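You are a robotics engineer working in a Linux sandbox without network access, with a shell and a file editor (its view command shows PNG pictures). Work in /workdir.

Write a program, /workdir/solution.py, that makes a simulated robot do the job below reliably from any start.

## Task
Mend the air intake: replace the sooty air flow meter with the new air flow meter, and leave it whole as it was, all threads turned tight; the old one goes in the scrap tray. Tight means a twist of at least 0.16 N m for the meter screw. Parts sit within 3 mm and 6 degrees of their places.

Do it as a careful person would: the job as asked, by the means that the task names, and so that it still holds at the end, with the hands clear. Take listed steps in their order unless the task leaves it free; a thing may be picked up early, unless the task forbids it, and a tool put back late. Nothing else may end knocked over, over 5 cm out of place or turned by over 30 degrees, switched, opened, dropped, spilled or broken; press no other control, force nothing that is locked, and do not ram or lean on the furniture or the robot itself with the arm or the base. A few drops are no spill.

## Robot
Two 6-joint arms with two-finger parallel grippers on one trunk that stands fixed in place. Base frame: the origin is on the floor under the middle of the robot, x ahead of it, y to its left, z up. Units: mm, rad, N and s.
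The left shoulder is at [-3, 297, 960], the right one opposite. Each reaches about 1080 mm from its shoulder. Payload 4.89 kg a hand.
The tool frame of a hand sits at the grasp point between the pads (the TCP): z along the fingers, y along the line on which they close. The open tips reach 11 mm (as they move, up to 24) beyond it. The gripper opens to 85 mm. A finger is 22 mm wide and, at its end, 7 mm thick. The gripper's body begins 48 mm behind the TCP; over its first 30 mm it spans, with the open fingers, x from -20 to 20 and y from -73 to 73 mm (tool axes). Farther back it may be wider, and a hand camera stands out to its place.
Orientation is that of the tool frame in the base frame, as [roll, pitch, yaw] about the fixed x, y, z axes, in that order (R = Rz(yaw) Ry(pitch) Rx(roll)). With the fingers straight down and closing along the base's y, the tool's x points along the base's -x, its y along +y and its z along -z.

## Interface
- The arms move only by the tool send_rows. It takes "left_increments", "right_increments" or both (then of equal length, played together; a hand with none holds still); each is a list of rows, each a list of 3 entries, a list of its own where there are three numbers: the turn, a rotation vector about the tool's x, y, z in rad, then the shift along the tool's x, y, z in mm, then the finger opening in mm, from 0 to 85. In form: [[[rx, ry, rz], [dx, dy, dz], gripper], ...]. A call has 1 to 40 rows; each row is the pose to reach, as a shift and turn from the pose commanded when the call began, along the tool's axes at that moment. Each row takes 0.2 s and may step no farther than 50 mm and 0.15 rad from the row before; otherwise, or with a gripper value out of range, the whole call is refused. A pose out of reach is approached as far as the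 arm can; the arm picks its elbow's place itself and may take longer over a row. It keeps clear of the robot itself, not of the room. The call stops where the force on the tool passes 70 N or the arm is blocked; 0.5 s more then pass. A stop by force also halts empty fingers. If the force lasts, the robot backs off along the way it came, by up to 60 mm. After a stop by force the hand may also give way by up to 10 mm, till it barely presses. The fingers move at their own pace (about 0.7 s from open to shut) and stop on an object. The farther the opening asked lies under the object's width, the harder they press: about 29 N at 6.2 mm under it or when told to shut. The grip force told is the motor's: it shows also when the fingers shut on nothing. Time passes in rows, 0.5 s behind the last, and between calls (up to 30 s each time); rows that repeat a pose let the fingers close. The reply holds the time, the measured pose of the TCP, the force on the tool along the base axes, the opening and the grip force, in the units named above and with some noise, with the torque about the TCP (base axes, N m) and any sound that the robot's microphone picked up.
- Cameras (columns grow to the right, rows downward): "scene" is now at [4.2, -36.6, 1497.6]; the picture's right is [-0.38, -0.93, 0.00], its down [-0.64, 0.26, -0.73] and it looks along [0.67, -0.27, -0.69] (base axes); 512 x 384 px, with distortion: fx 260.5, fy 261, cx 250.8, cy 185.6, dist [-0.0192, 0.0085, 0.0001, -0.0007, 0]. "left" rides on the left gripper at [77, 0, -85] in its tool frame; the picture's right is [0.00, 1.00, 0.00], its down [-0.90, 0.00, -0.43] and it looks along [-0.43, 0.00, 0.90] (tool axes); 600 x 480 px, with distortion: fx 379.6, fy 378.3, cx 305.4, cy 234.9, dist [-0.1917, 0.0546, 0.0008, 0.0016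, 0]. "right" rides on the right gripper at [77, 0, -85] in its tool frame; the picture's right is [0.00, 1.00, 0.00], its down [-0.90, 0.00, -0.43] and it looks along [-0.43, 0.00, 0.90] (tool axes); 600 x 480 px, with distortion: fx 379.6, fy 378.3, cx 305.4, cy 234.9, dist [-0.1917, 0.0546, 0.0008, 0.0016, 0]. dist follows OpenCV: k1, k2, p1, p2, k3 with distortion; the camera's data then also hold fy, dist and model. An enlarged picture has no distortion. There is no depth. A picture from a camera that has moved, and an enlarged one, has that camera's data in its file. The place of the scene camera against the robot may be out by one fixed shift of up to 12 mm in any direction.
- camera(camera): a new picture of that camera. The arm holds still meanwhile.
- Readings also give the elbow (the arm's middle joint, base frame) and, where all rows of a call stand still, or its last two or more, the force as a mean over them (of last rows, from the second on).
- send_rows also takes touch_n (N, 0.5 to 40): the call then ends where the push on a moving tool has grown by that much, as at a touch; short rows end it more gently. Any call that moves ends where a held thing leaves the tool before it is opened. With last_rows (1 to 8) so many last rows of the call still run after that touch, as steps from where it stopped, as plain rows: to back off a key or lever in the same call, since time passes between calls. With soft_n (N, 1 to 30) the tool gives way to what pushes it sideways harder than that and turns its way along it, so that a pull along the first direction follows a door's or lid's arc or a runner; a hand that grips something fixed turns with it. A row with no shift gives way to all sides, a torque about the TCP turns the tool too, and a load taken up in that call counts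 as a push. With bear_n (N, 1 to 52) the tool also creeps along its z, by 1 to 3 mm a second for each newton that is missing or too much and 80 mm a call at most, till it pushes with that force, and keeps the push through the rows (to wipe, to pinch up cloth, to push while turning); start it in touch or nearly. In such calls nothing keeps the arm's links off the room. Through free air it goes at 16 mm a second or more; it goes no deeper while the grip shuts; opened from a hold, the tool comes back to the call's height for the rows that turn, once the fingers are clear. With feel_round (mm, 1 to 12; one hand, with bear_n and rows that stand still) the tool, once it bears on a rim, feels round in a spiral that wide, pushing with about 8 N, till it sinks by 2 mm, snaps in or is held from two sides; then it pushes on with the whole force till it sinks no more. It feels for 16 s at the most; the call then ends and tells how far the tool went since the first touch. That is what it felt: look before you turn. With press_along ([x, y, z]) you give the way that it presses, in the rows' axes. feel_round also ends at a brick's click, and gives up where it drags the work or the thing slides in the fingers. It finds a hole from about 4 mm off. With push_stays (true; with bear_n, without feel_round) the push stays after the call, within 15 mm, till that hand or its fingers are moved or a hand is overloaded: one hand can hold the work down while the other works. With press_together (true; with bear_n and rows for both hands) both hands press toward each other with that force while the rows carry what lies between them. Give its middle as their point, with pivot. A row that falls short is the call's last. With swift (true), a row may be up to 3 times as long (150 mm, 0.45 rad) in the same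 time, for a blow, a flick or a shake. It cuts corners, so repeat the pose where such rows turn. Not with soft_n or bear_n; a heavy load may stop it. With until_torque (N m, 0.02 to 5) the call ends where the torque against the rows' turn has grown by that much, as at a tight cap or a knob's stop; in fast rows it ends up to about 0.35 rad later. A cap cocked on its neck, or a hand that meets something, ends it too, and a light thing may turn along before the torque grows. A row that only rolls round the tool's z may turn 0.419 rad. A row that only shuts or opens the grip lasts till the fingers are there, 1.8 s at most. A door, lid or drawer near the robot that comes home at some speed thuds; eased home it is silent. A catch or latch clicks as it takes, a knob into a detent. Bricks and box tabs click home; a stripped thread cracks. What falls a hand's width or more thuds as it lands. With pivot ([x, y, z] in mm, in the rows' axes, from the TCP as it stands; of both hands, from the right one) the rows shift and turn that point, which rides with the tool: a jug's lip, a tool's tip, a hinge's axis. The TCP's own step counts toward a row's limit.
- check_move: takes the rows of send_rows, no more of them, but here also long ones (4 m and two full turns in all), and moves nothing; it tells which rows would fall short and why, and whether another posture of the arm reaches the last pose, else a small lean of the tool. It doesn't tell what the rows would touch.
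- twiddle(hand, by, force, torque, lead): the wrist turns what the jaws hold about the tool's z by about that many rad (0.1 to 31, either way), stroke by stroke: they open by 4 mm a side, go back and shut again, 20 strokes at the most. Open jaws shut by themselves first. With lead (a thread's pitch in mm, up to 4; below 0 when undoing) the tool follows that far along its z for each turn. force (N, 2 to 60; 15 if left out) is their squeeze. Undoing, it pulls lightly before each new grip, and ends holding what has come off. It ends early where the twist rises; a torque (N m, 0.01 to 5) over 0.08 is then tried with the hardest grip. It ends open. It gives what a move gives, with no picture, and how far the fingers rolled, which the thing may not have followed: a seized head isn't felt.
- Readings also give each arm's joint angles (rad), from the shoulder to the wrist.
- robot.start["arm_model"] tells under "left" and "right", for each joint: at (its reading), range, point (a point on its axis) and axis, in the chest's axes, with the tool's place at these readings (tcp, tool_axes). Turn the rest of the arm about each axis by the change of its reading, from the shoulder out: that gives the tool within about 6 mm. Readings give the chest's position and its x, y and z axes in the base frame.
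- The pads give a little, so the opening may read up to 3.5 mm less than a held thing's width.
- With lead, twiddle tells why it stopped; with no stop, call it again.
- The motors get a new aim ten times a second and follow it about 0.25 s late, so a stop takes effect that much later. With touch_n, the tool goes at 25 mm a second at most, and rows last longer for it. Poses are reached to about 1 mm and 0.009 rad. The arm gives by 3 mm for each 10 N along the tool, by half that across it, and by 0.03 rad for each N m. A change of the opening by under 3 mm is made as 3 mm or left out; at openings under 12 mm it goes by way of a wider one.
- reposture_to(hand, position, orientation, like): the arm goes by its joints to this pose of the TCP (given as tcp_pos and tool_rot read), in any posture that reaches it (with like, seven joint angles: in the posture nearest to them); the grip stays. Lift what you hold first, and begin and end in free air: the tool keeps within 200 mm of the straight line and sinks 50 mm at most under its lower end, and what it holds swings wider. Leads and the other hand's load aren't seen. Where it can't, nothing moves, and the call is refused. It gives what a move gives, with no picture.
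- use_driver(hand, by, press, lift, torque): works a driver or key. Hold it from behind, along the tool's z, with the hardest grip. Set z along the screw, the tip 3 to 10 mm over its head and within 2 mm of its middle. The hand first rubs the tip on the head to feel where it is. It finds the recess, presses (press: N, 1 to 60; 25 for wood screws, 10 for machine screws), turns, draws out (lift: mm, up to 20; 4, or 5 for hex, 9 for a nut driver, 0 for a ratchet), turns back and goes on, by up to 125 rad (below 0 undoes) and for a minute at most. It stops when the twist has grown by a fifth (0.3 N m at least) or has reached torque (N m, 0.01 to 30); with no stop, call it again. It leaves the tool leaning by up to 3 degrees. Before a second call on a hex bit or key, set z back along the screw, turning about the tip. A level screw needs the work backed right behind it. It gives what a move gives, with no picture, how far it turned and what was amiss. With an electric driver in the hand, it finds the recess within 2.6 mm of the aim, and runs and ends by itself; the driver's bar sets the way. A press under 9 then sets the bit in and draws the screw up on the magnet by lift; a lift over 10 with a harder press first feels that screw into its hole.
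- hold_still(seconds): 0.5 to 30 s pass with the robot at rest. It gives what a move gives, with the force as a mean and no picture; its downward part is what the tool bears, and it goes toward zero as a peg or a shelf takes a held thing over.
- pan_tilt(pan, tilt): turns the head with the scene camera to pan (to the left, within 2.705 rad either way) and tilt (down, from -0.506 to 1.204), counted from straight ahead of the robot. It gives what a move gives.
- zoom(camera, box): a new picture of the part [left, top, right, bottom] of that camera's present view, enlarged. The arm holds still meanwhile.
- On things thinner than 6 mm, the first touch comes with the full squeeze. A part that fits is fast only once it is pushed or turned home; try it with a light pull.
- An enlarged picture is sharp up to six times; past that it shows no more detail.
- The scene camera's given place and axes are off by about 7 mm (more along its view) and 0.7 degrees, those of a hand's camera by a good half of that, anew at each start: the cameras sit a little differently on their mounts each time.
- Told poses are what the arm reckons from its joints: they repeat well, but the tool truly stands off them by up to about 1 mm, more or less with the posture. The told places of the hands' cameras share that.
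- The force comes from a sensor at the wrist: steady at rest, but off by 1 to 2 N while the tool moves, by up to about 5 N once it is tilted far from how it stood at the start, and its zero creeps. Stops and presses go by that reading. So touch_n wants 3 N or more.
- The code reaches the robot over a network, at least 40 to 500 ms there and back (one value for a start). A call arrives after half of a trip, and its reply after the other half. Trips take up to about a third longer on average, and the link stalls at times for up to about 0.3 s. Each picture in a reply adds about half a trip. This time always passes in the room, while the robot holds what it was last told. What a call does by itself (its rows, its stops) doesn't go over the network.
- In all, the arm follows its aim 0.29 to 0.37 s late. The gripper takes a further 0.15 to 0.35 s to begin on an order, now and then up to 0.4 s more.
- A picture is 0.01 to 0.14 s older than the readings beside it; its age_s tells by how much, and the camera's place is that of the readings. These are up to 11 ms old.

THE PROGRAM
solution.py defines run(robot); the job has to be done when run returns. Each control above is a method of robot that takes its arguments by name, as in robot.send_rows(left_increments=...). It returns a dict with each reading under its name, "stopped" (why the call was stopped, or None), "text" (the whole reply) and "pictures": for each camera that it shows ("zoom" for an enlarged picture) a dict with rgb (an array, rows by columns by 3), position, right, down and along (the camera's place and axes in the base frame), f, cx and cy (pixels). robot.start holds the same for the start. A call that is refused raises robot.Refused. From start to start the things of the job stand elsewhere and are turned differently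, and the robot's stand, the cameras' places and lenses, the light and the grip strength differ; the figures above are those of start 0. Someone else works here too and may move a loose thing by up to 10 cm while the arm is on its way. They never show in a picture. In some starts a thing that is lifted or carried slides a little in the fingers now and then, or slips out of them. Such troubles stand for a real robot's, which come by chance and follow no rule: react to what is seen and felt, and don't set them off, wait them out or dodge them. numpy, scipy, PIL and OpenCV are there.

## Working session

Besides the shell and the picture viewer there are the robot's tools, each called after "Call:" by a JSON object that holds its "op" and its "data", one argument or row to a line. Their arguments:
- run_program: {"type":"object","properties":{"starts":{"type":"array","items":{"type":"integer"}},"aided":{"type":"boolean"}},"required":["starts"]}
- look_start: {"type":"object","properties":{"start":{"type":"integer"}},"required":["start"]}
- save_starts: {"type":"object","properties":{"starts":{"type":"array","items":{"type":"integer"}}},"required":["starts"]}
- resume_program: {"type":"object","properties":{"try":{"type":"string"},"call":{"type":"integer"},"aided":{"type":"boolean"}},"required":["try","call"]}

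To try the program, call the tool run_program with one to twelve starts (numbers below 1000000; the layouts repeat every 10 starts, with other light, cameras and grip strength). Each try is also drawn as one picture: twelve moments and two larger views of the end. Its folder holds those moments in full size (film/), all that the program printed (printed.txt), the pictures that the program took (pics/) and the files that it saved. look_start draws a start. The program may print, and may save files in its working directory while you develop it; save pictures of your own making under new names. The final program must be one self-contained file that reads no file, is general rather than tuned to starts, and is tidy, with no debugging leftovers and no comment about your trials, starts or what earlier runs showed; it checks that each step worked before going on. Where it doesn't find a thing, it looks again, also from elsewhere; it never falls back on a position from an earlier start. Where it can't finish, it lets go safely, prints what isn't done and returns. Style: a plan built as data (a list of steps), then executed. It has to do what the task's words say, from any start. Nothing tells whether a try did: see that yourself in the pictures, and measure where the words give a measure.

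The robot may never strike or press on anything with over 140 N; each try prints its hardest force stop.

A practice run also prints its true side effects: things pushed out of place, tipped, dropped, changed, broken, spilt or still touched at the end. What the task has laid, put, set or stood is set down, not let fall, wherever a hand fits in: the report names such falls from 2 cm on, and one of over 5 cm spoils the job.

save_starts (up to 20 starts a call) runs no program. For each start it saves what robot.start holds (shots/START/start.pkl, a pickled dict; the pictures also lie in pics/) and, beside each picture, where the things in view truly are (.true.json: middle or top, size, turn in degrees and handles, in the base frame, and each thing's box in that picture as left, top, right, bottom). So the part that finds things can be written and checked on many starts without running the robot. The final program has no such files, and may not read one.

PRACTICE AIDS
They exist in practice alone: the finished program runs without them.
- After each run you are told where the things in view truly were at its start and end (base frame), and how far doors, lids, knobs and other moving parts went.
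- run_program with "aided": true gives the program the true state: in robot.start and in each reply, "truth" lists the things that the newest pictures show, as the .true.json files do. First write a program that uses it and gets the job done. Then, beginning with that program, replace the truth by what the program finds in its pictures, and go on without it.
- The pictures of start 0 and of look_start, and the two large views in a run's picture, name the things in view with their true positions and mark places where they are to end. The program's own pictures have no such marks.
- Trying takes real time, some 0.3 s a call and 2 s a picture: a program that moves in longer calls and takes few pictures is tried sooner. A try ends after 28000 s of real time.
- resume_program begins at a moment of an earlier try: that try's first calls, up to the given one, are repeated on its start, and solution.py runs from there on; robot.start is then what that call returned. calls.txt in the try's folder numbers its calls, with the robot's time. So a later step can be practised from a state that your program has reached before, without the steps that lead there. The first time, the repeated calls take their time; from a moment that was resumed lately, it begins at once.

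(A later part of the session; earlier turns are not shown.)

```bash
cd /workdir/dev; cat p62_driver.py p64_screws.py p90_plan.py
```

```text
    # ---- the driver: the rack is reached only with leaning fingers, so the left hand takes it in between

    def choose_depot(self):
        """Choose where the left hand is to hold the driver by its blade: over bare bench beside the work."""
        left, stand = self.left, self.room["stand"].p
        aside = stand + 240.0 * unit(flat(stand - self.room["intake"].p))
        options = []
        for spot in [s for s in self.sight.free_spots(70.0, aside) if np.linalg.norm(s - stand) > 215.0][:12]:
            for yaw in np.radians([-45, -60, -75, -90, -30]):
                depot, axes = Pose(spot + 65.0 * UP, rz(yaw - math.pi / 2)), facing(yaw, math.radians(65))
                tool = Pose(depot(37.0 * UP) - 8.0 * axes[:, 2], axes)
                q = left.chain.posture(tool)
                if q is not None and self.room.clearance(left, tool, WIDE, ("left arm",)) > 18.0 \
                        and self.right.chain.posture(Pose(depot(180.0 * UP), facing(0.0))) is not None:
                    slack = np.minimum(q - left.chain.range[:, 0], left.chain.range[:, 1] - q).min()
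                    options.append((np.linalg.norm(spot - aside) / 300.0 - min(slack, 0.45), depot, tool))
        if not options:
            raise Trouble("there is no room to pass the driver from hand to hand")
        _, self.depot, self.left_post = min(options, key=lambda option: option[0])

    def move_left(self, goal):
        self.room.remove("left arm")
        try:
            self.room.travel(self.left, goal, WIDE)
        finally:
            self.room.put_arm(self.left)

    def park_left(self):
        self.move_left(self.sight.parking(self.left))

    def ready_left(self):
        """Bring the open left hand to its post."""
        if np.linalg.norm(self.left.tool.p - self.left_post.p) > 3.0:
            if np.linalg.norm(flat(self.right.tool.p - self.depot.p)) < 330.0:
                self.sight.park(self.right)
            self.move_left(self.left_post)
        if self.left.width < WIDE - 5.0:
            self.left.grip(WIDE)
            self.room.put_arm(self.left)

    def align_driver(self, place):
        """Bring the driver to a pose close by, however it has slid in the fingers on the way."""
        self.sight.follow_driver()
        self.room.travel(self.right, self.tool_for(place))

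    def pass_driver(self, then=None):
        """Pass the driver from the right hand to the left, turned so that a given grasp can follow.
        Returns False if the hands cannot meet as it is held."""
        left, right = self.left, self.right
        if not right.load.shows_handle or right.load.passes > 1:
            return False
        self.ready_left()
        places = spun(self.depot, 6)
        if then:
            places = [place for place in places if self.fits_hand(place @ then.tool, then.width + 14.0, "driver")
                      and self.awkward(place @ then.tool) < lean_of(then.tool) ** 2 + 0.06] or places
        place = self.place_for_load(places, 1.7) or self.place_for_load(spun(self.depot, 6), 1.7)
        if place is None:
            return False
        self.room.travel(right, self.tool_for(place.moved(85.0 * UP)))
        self.align_driver(place.moved(65.0 * UP))
        right.load.passes += 1
        if right.feel(self.tool_for(place), 6.0, 5.0) > 2.0:
            raise Trouble("the driver met the left fingers")
        if not 3.5 < left.grip(0.0) < 8.0:
            left.grip(WIDE)
            raise Trouble("the left fingers did not close on the driver's blade")
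        left.load = Load("driver", DRIVER, left.tool.inverse() @ place, left.width)
        self.room.put_arm(left)
        self.let_go()
        return True

    def take_from_left(self, grasp):
        self.take("driver", grasp)
        self.left.load = None
        self.left.grip(WIDE)
        self.room.put_arm(self.left)
        self.lift()

    def pick_up_driver(self):
        """Find the driver and lift it with the right hand. The left makes way for one that lies
        on the bench close by, or leans on it where it cannot be taken."""
        pose = self.sight.find_loose("driver")
        self.driver_yaw = pose.yaw if self.driver_yaw is None else self.driver_yaw
        handle, left_arm = pose(HANDLE_MIDDLE * UP), self.room.things["left arm"]
        wish = ("driver", RACK_GRASPS if pose.tilt < 0.5 else LYING_GRASPS, spun(self.depot, 6), 1.7)
        if left_arm.distance(handle + np.outer([0, 90, 180], UP)).min() < 200.0 \
                and (handle[2] < self.sight.level + 50.0 or not self.can_take(*wish)):
            self.sight.park(self.right)
            self.left.feel(self.left.aim.moved(60.0 * UP), 15.0, 5.0)
            self.park_left()
        self.pick_up(*wish)

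    def fetch_driver(self, then=None):
        """Get the driver into the left hand, from wherever it is."""
        if self.left.load:
            self.left.rest()
            return
        for _ in range(3):
            if not self.right.load:
                self.pick_up_driver()
            if self.pass_driver(then):
                return
            self.lay_handier()
        raise Trouble("the driver cannot be passed to the left hand")

    def wield_driver(self):
        """Get the driver into the right hand, along its fingers."""
        arm = self.right
        if arm.load and arm.load.shows_handle:
            self.inspect_load()
            if drives_well(arm.load.in_hand, arm.width) and arm.load.in_hand.p[2] < 110.0:
                return
        self.fetch_driver()
        pose = self.sight.find_near("driver")
        grasps = [grasp for grasp in driver_grasps([0.0]) if grasp.cost == 0.0]
        grasps = [grasp for grasp in grasps if abs((pose @ grasp.tool).R[:, 1] @ self.depot.R[:, 1]) > 0.85]
        self.take_from_left(self.choose_grasp("driver", pose, (grasps, [pose])))
        self.inspect_load()

    def rack_place(self):
        return Pose(self.room["rack"]((RACK_TOP - RACK_DEPTH) * UP), rz(self.driver_yaw))

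    def sink_driver(self, place):
        """Lower the driver into the rack's hole; where it catches, try again close by."""
        arm = self.right
        for radius, count in ((0.0, 1), (1.8, 6), (3.6, 10), (6.0, 12)):
            for angle in np.linspace(0.0, 2 * math.pi, count, endpoint=False):
                there = place.moved(radius * heading(angle))
                over = self.tool_for(there.moved((RACK_DEPTH + 7.0) * UP))
                arm.go(over, step=8.0)
                if arm.feel(self.tool_for(there.moved((RACK_DEPTH - 20.0) * UP)), 6.0, 2.5) < 3.0:
                    return self.lower(there, 14.0)
                arm.go(over, step=8.0)
        raise Trouble("the driver does not go into the rack's hole")

    def return_driver(self):
        """Stand the driver in its rack, turned as it was."""
        if self.driver_yaw is None:
            return
        if "rack" not in self.room:
            self.sight.find_standing("rack")
        for _ in range(3):
            home = self.rack_place()
            if "driver" in self.room and not self.left.load:
                pose = self.sight.find_near("driver")
                if pose.tilt < 0.1 and np.linalg.norm(pose.p - home.p) < 6.0:
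                    return
            self.fetch_driver(self.choose_grasp("driver", home, (RACK_GRASPS, [home])))
            self.sight.find_standing("rack")
            pose = self.sight.find_near("driver")
            self.take_from_left(self.choose_grasp("driver", pose, *((RACK_GRASPS, spun(self.rack_place(), n)) for n in (1, 12))))
            place = self.bring_over("rack", lambda: [self.rack_place()], RACK_DEPTH + 35.0) \
                or self.bring_over("rack", lambda: spun(self.rack_place(), 12), RACK_DEPTH + 35.0)
            if place:
                self.align_driver(place.moved((RACK_DEPTH + 16.0) * UP))
                self.sink_driver(place)
        raise Trouble("the driver does not stand in its rack")

    # ---- the screws

    def over_screw(self, head, sense, height):
        """The upright tool pose with the driver's tip over a screw, wound up for a stroke."""
        arm = self.right
        tool = Pose(head + 110.0 * UP, facing(yaw_of(head - arm.base)))
        q = arm.chain.posture(tool)
        axes = tool.R @ rz(-sense * STROKE / 2 - arm.chain.roll_sign * q[5])
        return Pose(head + height * UP - axes @ arm.load.in_hand.p, axes)

    def roll_rows(self, angles, start=Pose(np.zeros(3))):
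        """Rows that roll the tool about the driver's tip, from a pose given in the tool's axes."""
        tip = self.right.load.in_hand.p
        poses = [start @ Pose(tip - rz(angle) @ tip, rz(angle)) for angle in angles]
        return [(turn_of(pose.R), pose.p) for pose in poses]

    def stroke(self, head, angle, rows, torque):
        """Press the driver's tip into a screw and turn it; notes and returns how high the head then stands."""
        arm = self.right
        shift = (head + 1.0 * UP - (arm.aim @ arm.load.in_hand).p) @ arm.aim.R
        angles = np.r_[0.0, 0.0, np.linspace(0.0, angle, rows + 1), angle, angle]
        arm.send(self.roll_rows(angles, Pose(shift)), bear_n=10.0, until_torque=torque)
        head[2] = (arm.tool @ arm.load.in_hand).p[2] + RECESS
        return head[2] - self.room["intake"].p[2]

    def wind_back(self, sense):
        """Draw the driver out of the recess, set it upright, turn it back for the next stroke and look at it."""
        arm = self.right
        angle = -sense * STROKE / 2 - arm.roll
        angles = np.linspace(0.0, angle, math.ceil(abs(angle) / 0.4) + 1)
        tip, upright = arm.load.in_hand.p, turn(np.cross(UP, -UP @ arm.aim.R))
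        arm.send(self.roll_rows([0.0], Pose(-6.0 * UP)) + self.roll_rows([0.0], Pose(-12.0 * UP))
                 + self.roll_rows(angles, Pose(tip - upright @ tip - 12.0 * UP, upright)))
        self.check_driver()

    def check_driver(self):
        if not (self.sight.follow_driver() and drives_well(self.right.load.in_hand, self.right.width)):
            raise Trouble("the driver has shifted in the fingers")

    def draw_out(self):
        """Ease the twist, under which the tip would stick, and lift the driver off the screw."""
        arm = self.right
        for _ in range(3):
            for _ in range(6):
                if arm.load and abs(arm.moment[2]) > 0.09:
                    arm.send(self.roll_rows([-math.copysign(0.03, arm.moment[2])] * 3))
            if arm.feel(arm.aim.moved(30.0 * UP), 22.0, 3.0) < 20.0:
                return
        raise Trouble("the driver sticks in the screw")

    def set_driver(self, k, sense):
        """Bring the driver's tip close over a screw in the intake; returns the place of its head."""
        if self.heads[k] is None:
            self.heads[k] = self.sight.see_screw(self.room["intake"], k)
        if self.heads[k] is None:
            raise Trouble("the screw is not to be seen")
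        self.wield_driver()
        self.room.travel(self.right, self.over_screw(self.heads[k], sense, 35.0))
        self.check_driver()
        self.right.go(self.over_screw(self.heads[k], sense, 5.0), step=8.0)
        return self.heads[k]

    def undo_screw(self, k):
        """Turn a screw of the old meter till it rises no more."""
        arm = self.right
        head, heights = self.set_driver(k, -1), []
        try:
            while len(heights) < 16:
                heights.append(self.stroke(head, -STROKE, 12, 0.55))
                high, stays = heights[-1] > SCREW_FREE - 2.5, len(heights) > 2 and heights[-1] - heights[-2] < 0.25
                if high and (arm.stopped or len(heights) > 8 and (stays or heights[-1] - heights[0] > 4.0)):
                    return
                if high and stays and abs(heights[-1] - heights[-3]) < 0.4:
                    return
                if arm.stopped or heights[-1] < max(heights + [SCREW_TIGHT]) - 2.5:
                    break
                if stays and len(heights) > 3 and heights[-1] - heights[-4] < 0.3:
                    break
                self.wind_back(-1)
            self.heads[k] = None
            raise Trouble("the driver does not turn the screw out")
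        finally:
            self.draw_out()

    def first_in_reach(self, tools):
        for tool in tools:
            if self.right.chain.posture(tool) is not None:
                return tool
        raise Trouble("the hand does not reach the ear")

    def take_screw(self, meter, k):
        """Lift a loose screw out of an ear of a meter; returns whether it came."""
        arm, outward = self.right, math.copysign(1.0, EARS[k][0])
        grasp = grasp_at([3.5 * outward, 0, -7.5], -UP, [0, -outward, 0], SCREW_HEAD)
        tools = [Pose(self.heads[k], rz(meter.yaw + swing)) @ grasp.tool for swing in SWINGS]
        tool = self.first_in_reach(tools)
        self.room.travel(arm, tool.backed(25.0), 20.0)
        for rise in (0.0, 1.6):
            if arm.feel(tool.moved(rise * UP), 5.0, 2.0) > 2.0:
                raise Trouble("the fingers met something on the way to the screw")
            miss = (tool.inverse() @ arm.tool).p
            if abs(arm.grip(0.0) - SCREW_HEAD) < 2.0:
                break
            arm.grip(20.0)
        else:
            raise Trouble("the fingers did not close on the screw's head")
        arm.load = Load("screw", SCREW, grasp.tool.inverse().moved(-miss * [1, 0, 1]), arm.width)
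        if arm.feel(arm.aim.moved(25.0 * UP), 15.0, 2.5) < 6.0:
            return True
        arm.load = None
        arm.grip(20.0)
        arm.go(arm.aim.backed(30.0), step=8.0)
        return False

    def insert_screw(self, meter, k):
        """Stand the held screw in an ear of a meter; where it catches, try again close by."""
        arm = self.right
        first = self.first_in_reach([self.tool_for(Pose(meter(EARS[k] + SCREW_LENGTH * UP), rz(meter.yaw + swing)))
                                     for swing in SWINGS])
        self.room.travel(arm, first.moved(25.0 * UP))
        shifts = itertools.product((0.0, 1.2, -1.2, 2.4, -2.4), (0.0, 1.0, -1.0))
        for along, across in sorted(shifts, key=lambda shift: abs(shift[0]) + 1.5 * abs(shift[1])):
            tool = first @ Pose([along, across, 0.0])
            arm.go(tool.moved(10.0 * UP), step=8.0)
            if arm.feel(tool, 3.0, 1.0) < 3.5:
                arm.load = None
                arm.grip(20.0)
                return arm.go(arm.aim.backed(30.0), step=8.0)
            arm.go(arm.aim.moved(4.0 * UP), step=4.0)
        raise Trouble("the screw does not go into the ear")

    def move_screw(self, k, source, target):
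        """Move a loose screw from its ear of one meter to the same ear of the other."""
        arm = self.right
        for _ in range(3):
            if arm.load and arm.load.name == "screw":
                self.locate(target)
            else:
                self.fetch_driver()
                self.locate(target)
                self.heads[k] = self.sight.see_loose_screw(self.room[source], k)
                if self.heads[k] is None:
                    self.heads[k] = self.sight.see_loose_screw(self.locate(source), k)
                if self.heads[k] is None:
                    break
                if not self.take_screw(self.room[source], k):
                    if self.seated(source):
                        self.undo_screw(k)
                    continue
            self.insert_screw(self.room[target], k)
            break
        self.heads[k] = self.sight.see_loose_screw(self.room[target], k)
        if self.heads[k] is None:
            raise Trouble(f"the screw does not stand in the {target}'s ear")

    def drive_screw(self, k):
        """Turn a screw of the new meter down, and then tight."""
        arm = self.right
        head = self.set_driver(k, 1)
        heights = [head[2] - self.room["intake"].p[2]]
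        try:
            while len(heights) < 18:
                heights.append(self.stroke(head, STROKE, 14 if heights[-1] > SCREW_TIGHT + 2.6 else 35, 0.14))
                if heights[-1] < min(heights[-2], SCREW_FREE) - 3.5:
                    break
                if (arm.stopped or arm.moment[2] > 0.08) and self.tighten():
                    if heights[-1] < SCREW_TIGHT + 2.8:
                        return
                    break
                if len(heights) > 5 and abs(heights[-1] - heights[-5]) < 0.4:
                    break
                self.wind_back(1)
            self.heads[k] = None
            raise Trouble("the driver does not turn the screw down")
        finally:
            self.draw_out()

    def tighten(self):
        """Turn on in small steps till the twist is well over what is asked; gives up if it stays low."""
        arm, twists = self.right, []
        while arm.roll < 2.97 and (len(twists) < 5 or twists[-1] > 0.08):
            arm.send(self.roll_rows([0.025 if twists and twists[-1] > 0.12 else 0.05] * 4), bear_n=10.0)
            twists.append(arm.moment[2])
            if twists[-1] > 2.0 * TIGHT or sum(twists[-4:]) > 4 * 1.5 * TIGHT:
                return True
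        return False


# ---------------------------------------------------------------- the plan

# A meter is never carried with loose screws in its ears: they wait in the other one meanwhile.
PLAN = [
    ("look over the bench", Job.survey),
    ("calibrate the hand's camera", Job.calibrate),
    ("find the old meter in the intake", Job.find_seat),
    ("stand the new meter in the meter stand", Job.stand_meter, NEW),
    ("choose where to pass the driver", Job.choose_depot),
    ("bring the left hand there", Job.ready_left),
    ("fetch the driver", Job.fetch_driver),
    ("undo the first screw", Job.undo_screw, 0),
    ("undo the second screw", Job.undo_screw, 1),
    ("park the first screw in the new meter", Job.move_screw, 0, OLD, NEW),
    ("park the second screw in the new meter", Job.move_screw, 1, OLD, NEW),
    ("stand the old meter in the meter stand", Job.stand_meter, OLD),
    ("park the first screw in the old meter", Job.move_screw, 0, NEW, OLD),
    ("park the second screw in the old meter", Job.move_screw, 1, NEW, OLD),
    ("push the new meter home", Job.fit_new_meter),
    ("set the first screw in the new meter", Job.move_screw, 0, OLD, NEW),
    ("set the second screw in the new meter", Job.move_screw, 1, OLD, NEW),
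    ("drive the first screw tight", Job.drive_screw, 0),
    ("drive the second screw tight", Job.drive_screw, 1),
    ("stand the driver in its rack", Job.return_driver),
    ("lay the old meter in the scrap tray", Job.scrap_old_meter),
    ("take the hands clear", Job.clear_hands),
]
GIVE_UP = [
    ("set down what is held", Job.set_down),
    ("stand the driver in its rack", Job.return_driver),
    ("take the hands clear", Job.clear_hands),
]
ATTEMPTS, ALIKE = 30, 7


def carry_out(job, title, step, *arguments):
    """Do one step, again after a trouble unless the same one keeps coming; returns whether it worked."""
    troubles = collections.Counter()
    while sum(troubles.values()) < ATTEMPTS and ALIKE not in troubles.values():
        try:
            if troubles:
                job.recover()
            step(job, *arguments)
            return True
        except Exception as trouble:
            print(f"{title}: {trouble}")
            troubles[str(trouble)] += 1
            if isinstance(trouble, Slipped):
                job.lose(trouble.name, trouble.pose)
    return False


def run(robot):
    job = Job(robot)
    for number, step in enumerate(PLAN):
        if not carry_out(job, *step):
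            tidied = [step for step in GIVE_UP if carry_out(job, *step)]
            print("Not done: " + "; ".join(step[0] for step in PLAN[number:] if step not in tidied) + ".")
            return
    print("Done.")
```

```bash
cd /workdir/dev; cat p60_job.py; cat t62.py
```

```text
# ---------------------------------------------------------------- the job

def lean_of(tool):
    return math.pi - tool.tilt


def spun(pose, count):
    """A pose turned about the upright through its origin in so many even steps."""
    return [Pose(pose.p, rz(2 * math.pi * k / count) @ pose.R) for k in range(count)]


class Job:
    """The steps of the job. Each looks at how things stand, so it can be begun again after a trouble."""

    def __init__(self, robot):
        self.room = Room()
        self.left, self.right = Arm(robot, "left"), Arm(robot, "right")
        self.sight = Sight(robot, self.room, self.right)
        self.depot = self.left_post = self.driver_yaw = None
        self.heads = [None, None]

    # ---- taking and letting go

    def fits_hand(self, tool, opening, name, least=2.0):
        """The least gap on the way in along the fingers, and out upwards; None if it is too small."""
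        poses = [tool, tool.backed(20.0), tool.backed(55.0), tool.moved(25.0 * UP), tool.moved(65.0 * UP)]
        gap = self.room.hand_gap(tool, opening - 12.0, (name,))
        for pose in poses:
            if gap > least:
                gap = min(gap, self.room.clearance(self.right, pose, opening, (name,), loaded=False))
        if gap <= least:
            return None
        return gap if self.right.chain.posture(tool.moved(95.0 * UP)) is not None else min(gap, 3.0)

    def awkward(self, tool):
        """A cost for leaning fingers and past failures, and a small one for a far reach and a camera on the far side."""
        wrist = flat(tool.backed(240.0).p - self.right.base)
        cost = lean_of(tool) ** 2 + 0.5 * self.room.failures_near(tool)
        return cost + max(0.0, np.linalg.norm(wrist) - 600.0) / 2000.0 + 0.02 * (tool.R[:, 0] @ unit(wrist))

    def best_place(self, name, in_hand, width, targets, steepest=1.3):
        """Of some poses for a held thing, the one that the hand reaches best, with its cost."""
        best = (math.inf, None)
        tools = [(target, target @ in_hand.inverse()) for target in targets]
        for cost, target, tool in sorted(((self.awkward(tool), target, tool) for target, tool in tools
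                                          if lean_of(tool) < steepest), key=lambda t: t[0]):
            if cost + 0.15 > best[0]:
                break
            gap = self.fits_hand(tool, width + 14.0, name)
            if gap is not None and cost + 1.5 / gap < best[0]:
                best = (cost + 1.5 / gap, target)
        return best

    def choose_grasp(self, name, pose, *wishes, steepest=1.3):
        """The grasp on a thing at a pose that serves best to bring it to another. A wish is some
        grasps and some such poses; the first wish that can be met counts."""
        for grasps, targets in wishes:
            best = (math.inf, None)
            for cost, grasp in sorted(((grasp.cost + self.awkward(pose @ grasp.tool), grasp) for grasp in grasps
                                       if lean_of(pose @ grasp.tool) < 1.0), key=lambda option: option[0]):
                gap = self.fits_hand(pose @ grasp.tool, grasp.width + 14.0, name) if cost < best[0] else None
                if gap is not None and cost + 1.5 / gap < best[0]:
                    cost += 1.5 / gap + self.best_place(name, grasp.tool.inverse(), grasp.width, targets, steepest)[0]
                    best = (cost, grasp) if cost < best[0] else best
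            if best[1]:
                return best[1]
        raise Cramped(f"the hand cannot get at the {name}")

    def roomier(self, name):
        """Shifts along the bench that give a lying thing more room, the best first."""
        points = self.room[name](skin(KINDS[name].parts, 7.0))
        points[:, 2] = np.maximum(points[:, 2], self.sight.level + 22.0)
        middle = points.mean(axis=0)

        def gap(shift):
            return self.room.gap(np.c_[points + shift, np.zeros(len(points))], (name, "bench"))

        shifts = [length * heading(yaw) for yaw in np.radians(np.arange(0, 360, 15)) for length in (22.0, 45.0)]
        shifts = [shift for shift in shifts if min(gap(s * shift) for s in (0.2, 0.45, 0.7, 1.0)) > min(gap(0.0), 0.0) - 1.5
                  and self.sight.inside_edges(middle + shift) > min(self.sight.inside_edges(middle), 70.0)]
        return sorted(shifts, key=lambda shift: -min(gap(shift), 40.0) - shift @ unit(flat(self.right.base - middle)) / 3)

    def choose_push(self, name):
        """The tool poses at the start and the end of a push with shut fingers that gives a thing more room."""
        arm, room, thing = self.right, self.room, self.room.things[name]
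        points, finger = thing.pose(skin(KINDS[name].seen, 7.0)), np.vstack(hand_balls(0.0)[:2])[:, :3]
        middle, shifts = points.mean(axis=0), self.roomier(name)
        heights = np.arange(max(points[:, 2].min(), self.sight.level) + 5.0, points[:, 2].max() - 4.0, 6.0)[:5]
        for some, aside in itertools.product((shifts[:10], shifts[10:]), (0.0, 14.0, -14.0)):
            for shift, height, lean, swing in itertools.product(some, heights, (0.0, 0.4, 0.8), (0, 0.7, -0.7, 1.5, -1.5)):
                way, axes = unit(shift), facing(yaw_of(middle - arm.base) + swing, lean)
                tips = at_height(middle, height + 11.0 * math.sin(lean)) + aside * np.cross(UP, way)
                start = Pose(tips, axes).backed(finger_reach(0.0))
                fingers = np.vstack([start(finger) + z * UP for z in (0.0, 10.0, 20.0)])
                near = thing.distance(fingers - np.arange(0.0, 110.0, 2.0)[:, None, None] * way).min(axis=1) < 4.0
                start = start.moved(-2.0 * np.argmin(near) * way)
                path = [start.moved(s * (shift + 4.0 * way) + z * UP) for z in (0.0, 30.0, 70.0) for s in (0.0, 0.5, 1.0)]
                if near[:3].all() and not room.failures_near(start) \
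                        and all(room.clearance(arm, tool, 0.0, (name,)) > 1.5 for tool in path):
                    return start, path[2]
        raise Trouble(f"the hand can neither take nor push the {name}")

    def nudge(self, name):
        """Push a lying thing along the bench with shut fingers, to where it has more room."""
        arm, room = self.right, self.room
        start, end = self.choose_push(name)
        room.failures.append(start)
        room.travel(arm, start.moved(70.0 * UP), 0.0)
        if arm.feel(start, 6.0, 5.0) < 2.0:
            arm.feel(end, 8.0, 4.0)
            room.put(name, room[name].moved(flat(arm.tool.p - start.p)))
            arm.go(arm.aim.moved(3.0 * unit(start.p - end.p)))
        arm.go(arm.aim.moved(70.0 * UP), step=15.0)
        arm.grip(50.0)

    def take(self, name, grasp):
        """Close the right hand on a thing."""
        arm, tool = self.right, self.room[name] @ grasp.tool
        self.room.travel(arm, tool.backed(55.0), grasp.width + 14.0)
        if not self.seated(name) and not self.sight.still_there(name):
            raise Trouble(f"the {name} is no longer where it was")
        if arm.feel(tool, 6.0, 5.0) > 2.0:
            self.room.failures.append(tool)
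            raise Trouble(f"the fingers met something on the way to the {name}")
        miss = (tool.inverse() @ arm.tool).p
        width = arm.grip(0.0)
        if not grasp.width - 4.0 < width < grasp.width + 4.0:
            arm.grip(grasp.width + 14.0)
            raise Trouble(f"the fingers closed to {width} mm, not on the {name}")
        arm.load = Load(name, KINDS[name].parts, grasp.tool.inverse().moved(-miss * [1, 0, 1]), width)
        self.room.remove(name)
        self.sight.lost.pop(name, None)

    def lift(self, force=15.0):
        """Lift the load well clear of any hole; a driver that slides meanwhile is lifted so much more."""
        arm, load = self.right, self.right.load
        floor = (arm.tool @ load.in_hand).p[2]
        if arm.feel(arm.aim.moved(85.0 * UP), force, 5.0) > 20.0:
            raise Trouble(f"the {load.name} does not come free")
        if load.shows_handle:
            self.sight.follow_driver()
            short = floor + 85.0 - (arm.tool @ load.in_hand).p[2]
            if short > 8.0:
                arm.feel(arm.aim.moved(short * UP), force, 5.0)

    def tool_for(self, pose):
        """The tool pose that brings the right hand's load to a pose."""
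        return pose @ self.right.load.in_hand.inverse()

    def place_for_load(self, targets, steepest=1.3):
        load = self.right.load
        return self.best_place(load.name, load.in_hand, load.width, targets, steepest)[1]

    def let_go(self, back=55.0):
        arm = self.right
        load, arm.load = arm.load, None
        self.room.put(load.name, arm.tool @ load.in_hand, load.parts)
        arm.grip(load.width + 14.0)
        arm.go(arm.aim.backed(back), step=12.0)

    def bring_over(self, name, places, height):
        """Bring the load that high over the best of some places on a standing thing, which may
        have been moved. Returns the place, or None if the hand reaches none as it holds the load."""
        for fresh in (False, True):
            place = self.place_for_load(places())
            if place is None:
                return None
            tools = [self.tool_for(place.moved(h * UP)) for h in np.arange(height, 0.0, -10.0)]
            self.room.travel(self.right, next(tool for tool in tools if self.right.chain.posture(tool) is not None))
            if fresh or self.sight.still_stands(name):
                return place
            self.sight.find_standing(name)

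    def inspect_load(self):
        """Measure how the driver or a meter sits in the fingers, against the bare bench."""
        arm, load = self.right, self.right.load
        stand, is_driver = self.room["stand"].p, load.name == "driver"
        for spot in self.sight.free_spots(45.0 if is_driver else 70.0, (self.depot.p + stand) / 2 if self.depot else stand)[:20]:
            for swing in np.radians([0, 45, -45, 90, -90, 135, -135, 180]):
                axes = rz(swing) @ arm.aim.R
                ray, height = axes @ (load.in_hand.p - CAMERA_AT), 45.0 if is_driver else 90.0
                tool = Pose(at_height(spot + ray * height / min(ray[2], -60.0), spot[2] + height) - axes @ load.in_hand.p, axes)
                if self.room.clearance(arm, tool) > 20.0:
                    self.room.travel(arm, tool)
                    return self.sight.inspect_driver() if is_driver else self.sight.inspect_meter()
        raise Trouble(f"there is no bare place over which to look at the {load.name}")

    def lower(self, place, early=12.0):
        """Lower the load till it rests, about at a pose, and let it go."""
        arm = self.right
        if arm.feel(self.tool_for(place.moved(-8.0 * UP)), 5.0, 2.5) > 8.0 + early:
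            raise Trouble(f"the {arm.load.name} met something on its way down")
        if not arm.stopped and arm.force[2] < 2.0:
            raise Trouble(f"there is nothing under the {arm.load.name}")
        self.let_go()

    def handy_places(self, name):
        """Sets of poses for a thing in the open, those first from which a meter is best stood upright."""
        base, stand = self.right.base, self.room["stand"].p
        spots = self.sight.free_spots(80.0, stand + 160.0 * unit(flat(base - stand)))[:12:4]
        if name == "driver":
            for tilt in np.radians([90, 65]):
                yield [pose for spot in spots for pose in lying_drivers(spot, tilt)]
            return
        for rests, facing_base in ((RESTS[:1], 0.3), (RESTS[:3], 0.3), (RESTS, -1.0), (TIPPED, -1.0)):
            yield [pose for spot in spots for pose in lying_meters(spot, rests)
                   if pose.R[:, 2] @ unit(flat(base - spot)) > facing_base]

    def grasp_for(self, name, grasps, targets, steepest=1.3):
        """A grasp with which a thing can be brought to one of some poses, or else into the open."""
        moving = DRIVER_GRASPS if name == "driver" else METER_GRASPS
        handy = [(moving, places) for places in self.handy_places(name)]
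        try:
            return self.choose_grasp(name, self.room[name], (grasps, targets), steepest=steepest)
        except Cramped:
            return self.choose_grasp(name, self.room[name], *handy)

    def can_take(self, name, grasps, targets, steepest):
        try:
            return self.grasp_for(name, grasps, targets, steepest) is not None
        except Cramped:
            return False

    def pick_up(self, name, grasps, targets, steepest=1.3):
        """Take a thing and lift it; one that the fingers cannot get round is pushed to where it has more room."""
        try:
            self.take(name, self.grasp_for(name, grasps, targets, steepest))
        except Cramped:
            if not self.seated(name):
                self.nudge(name)
            raise
        self.lift(30.0 if self.in_bore(self.right.tool @ self.right.load.in_hand) else 15.0)

    def lay_handier(self):
        """Lay the held thing down in the open, to take it anew."""
        name = self.right.load.name
        for places in self.handy_places(name):
            place = self.place_for_load(places)
            if place:
                self.room.travel(self.right, self.tool_for(place.moved(35.0 * UP)))
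                return self.lower(place, 30.0)
        raise Trouble(f"there is no room to lay the {name} down")

    def lose(self, name, pose):
        """Note that a thing has slipped out; a meter over the intake's bore has most likely sunk into it."""
        self.room.remove(name)
        self.sight.lost[name] = pose
        if name.endswith("meter") and self.in_bore(pose):
            self.room.put(name, self.room["intake"].moved(5.0 * UP))

    def recover(self):
        """After a trouble: let things settle, and get the right hand out of any narrow place."""
        arm = self.right
        arm.rest(1.5)
        if not arm.load and arm.opening == 0.0:
            arm.grip(min(85.0, arm.width + 14.0))
        if self.room.clearance(arm, arm.tool, q=arm.q) < 15.0:
            if not arm.load:
                arm.feel(arm.aim.backed(45.0), 25.0, 5.0)
            elif arm.feel(arm.aim.moved(60.0 * UP), 35.0, 5.0) > 15.0 and arm.stopped:
                self.let_go()
        if not arm.load and arm.opening < 40.0 and self.room.clearance(arm, arm.tool, 60.0, q=arm.q) > 15.0:
            arm.grip(60.0)

    def set_down(self):
        """Set whatever the right hand holds, but for the driver, down on bare bench."""
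        arm = self.right
        if arm.load and arm.load.name != "driver":
            for spot in self.sight.free_spots(70.0, arm.tool.p)[:1]:
                self.room.travel(arm, Pose(spot + 130.0 * UP, facing(yaw_of(spot - arm.base))))
            self.release(arm)

    def release(self, arm):
        """Lower a hand till it touches, and open it."""
        arm.feel(Pose(at_height(arm.aim.p, self.sight.level), arm.aim.R), 5.0, 5.0)
        arm.load = None
        arm.grip(50.0)
        arm.feel(arm.aim.moved(100.0 * UP), 20.0, 5.0)

    def clear_hands(self):
        for arm in (self.right, self.left):
            if arm.load:
                self.release(arm)
        self.sight.park(self.right)
        self.park_left()

    # ---- the first look

    def survey(self):
        self.park_left()
        self.sight.survey()

    def calibrate(self):
        self.sight.calibrate()

    def find_seat(self):
        self.heads = self.sight.find_seat()

    # ---- the meters

    def stand_places(self, name):
        """Upright poses in the stand; beside the other meter, only those that leave room round the ears."""
        stand, other = self.room["stand"], OLD if name == NEW else NEW
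        places = [pose for hole in stand(STAND_HOLES) for pose in spun(Pose(hole), 24)]
        if other not in self.room or not self.sight.in_stand(self.room[other]):
            return places
        return [pose for pose in places if np.linalg.norm(pose.p - self.room[other].p) > 30.0
                and abs(pose.R @ unit(EARS[1] - EARS[0]) @ stand.R[:, 1]) < 0.55]

    def in_bore(self, meter):
        off = meter.p - self.room["intake"].p
        return np.linalg.norm(flat(off)) < 3.0 and off[2] < PROBE + 25.0

    def seated(self, name):
        return name in self.room and self.in_bore(self.room[name])

    def locate(self, name):
        """The pose of a meter, from a fresh look unless it is in the intake."""
        if not self.seated(name):
            return self.sight.find_near(name)
        if self.room[name].p[2] > self.room["intake"].p[2] + 1.0:
            self.press_home(name)
        return self.room[name]

    def stand_meter(self, name):
        """Stand a meter upright in a hole of the meter stand."""
        arm, places = self.right, functools.partial(self.stand_places, name)
        for _ in range(5):
            if arm.load:
                self.lay_handier()
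            if self.sight.in_stand(self.locate(name)):
                return
            self.pick_up(name, HEAD_GRASPS, places())
            place = self.bring_over("stand", places, PROBE + 26.0)
            if place and abs(arm.width - arm.load.width) < 1.5:
                self.lower(place, 18.0)
        raise Trouble(f"the {name} does not stand in the stand")

    def tray_places(self):
        return lying_meters(self.room["tray"](TRAY_FLOOR * UP))

    def press_home(self, name):
        """Press with shut fingers on the meter in the intake; their height tells whether it is home."""
        arm, seat = self.right, self.room["intake"]
        tool = Pose(seat((HEAD_TOP + finger_reach(0.0)) * UP), facing(yaw_of(seat.p - arm.base)))
        self.room.travel(arm, tool.moved(50.0 * UP), 0.0)
        arm.feel(tool.moved(-14.0 * UP), 6.0, 4.0)
        if -4.0 < arm.tool.p[2] - tool.p[2] < 25.0:
            arm.send([(np.zeros(3), np.zeros(3))] * 10, bear_n=30.0)
        high = arm.tool.p[2] - tool.p[2]
        arm.move(tool.moved(50.0 * UP), step=12.0)
        arm.grip(50.0)
        if not -4.0 < high < 25.0:
            self.room.remove(name)
            self.sight.lost[name] = seat
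        if abs(high) > 2.5:
            raise Trouble(f"the {name} does not sit in the intake")
        self.room.put(name, seat)

    def fit_new_meter(self):
        """Take the new meter from the stand and push it home in the intake."""
        arm, seat = self.right, self.room["intake"]
        if not self.seated(NEW):
            if arm.load:
                self.inspect_load()
            else:
                self.stand_meter(NEW)
                upright = [grasp for grasp in HEAD_GRASPS if lean_of(grasp.tool) < 0.1]
                self.take(NEW, self.choose_grasp(NEW, self.room[NEW], (upright, [seat])))
                self.lift()
            self.room.travel(arm, self.tool_for(seat.moved((PROBE + 30.0) * UP)))
            if arm.feel(self.tool_for(seat.moved((PROBE - 14.0) * UP)), 6.0, 2.0) > 3.0:
                raise Trouble("the new meter does not go into the intake")
            arm.feel(self.tool_for(seat.moved(-9.0 * UP)), 35.0, 2.0)
            self.let_go()
        self.press_home(NEW)

    def scrap_old_meter(self):
        """Lay the old meter in the scrap tray."""
        for _ in range(4):
            if not self.right.load:
                if self.sight.tray_holds_meter() and OLD not in self.sight.lost:
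                    return
                self.locate(OLD)
                self.pick_up(OLD, METER_GRASPS, self.tray_places())
            place = self.bring_over("tray", self.tray_places, 50.0)
            if place:
                self.lower(place, 20.0)
            else:
                self.lay_handier()
        raise Trouble("the old meter does not lie in the tray")
exec(open('/workdir/dev/lib.py').read())
job=thaw('055_start214/state6.pkl'); arm=job.right; room=job.room
Arm.objection=lambda s,g: None
ih=Pose([40.19,-0.93,97.27], rz(math.pi)@turn([0,0,0]))
g=[g for g in RACK_GRASPS if abs(g.tool.inverse().p[0]-40)<4 and abs(g.tool.inverse().p[2]-97)<3 and g.width==27 and abs(wrap(g.tool.inverse().yaw-math.pi))<0.1][0]
arm.load=Load('driver',DRIVER,g.tool.inverse(),27.3); print(arm.load.in_hand)
arm.aim=arm.tool=Pose([1041.4,-319.7,936.5],facing(math.radians(159.1-180),math.radians(25.5))); arm.q=arm.chain.posture(arm.tool); arm.opening=0; arm.width=27.3
print(arm.tool,arm.q); room.remove('driver')
print('depot',job.depot,job.left_post)
for place in spun(job.depot,6):
    t=job.tool_for(place); goal=t.moved(85*UP)
    print(place,f'awk {job.awkward(t):.2f}',job.fits_hand(t,41,'driver'),room.clearance(arm,goal),arm.chain.posture(goal),room.way_to(arm,goal) is not None)
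print(arm.chain.range.T)
```

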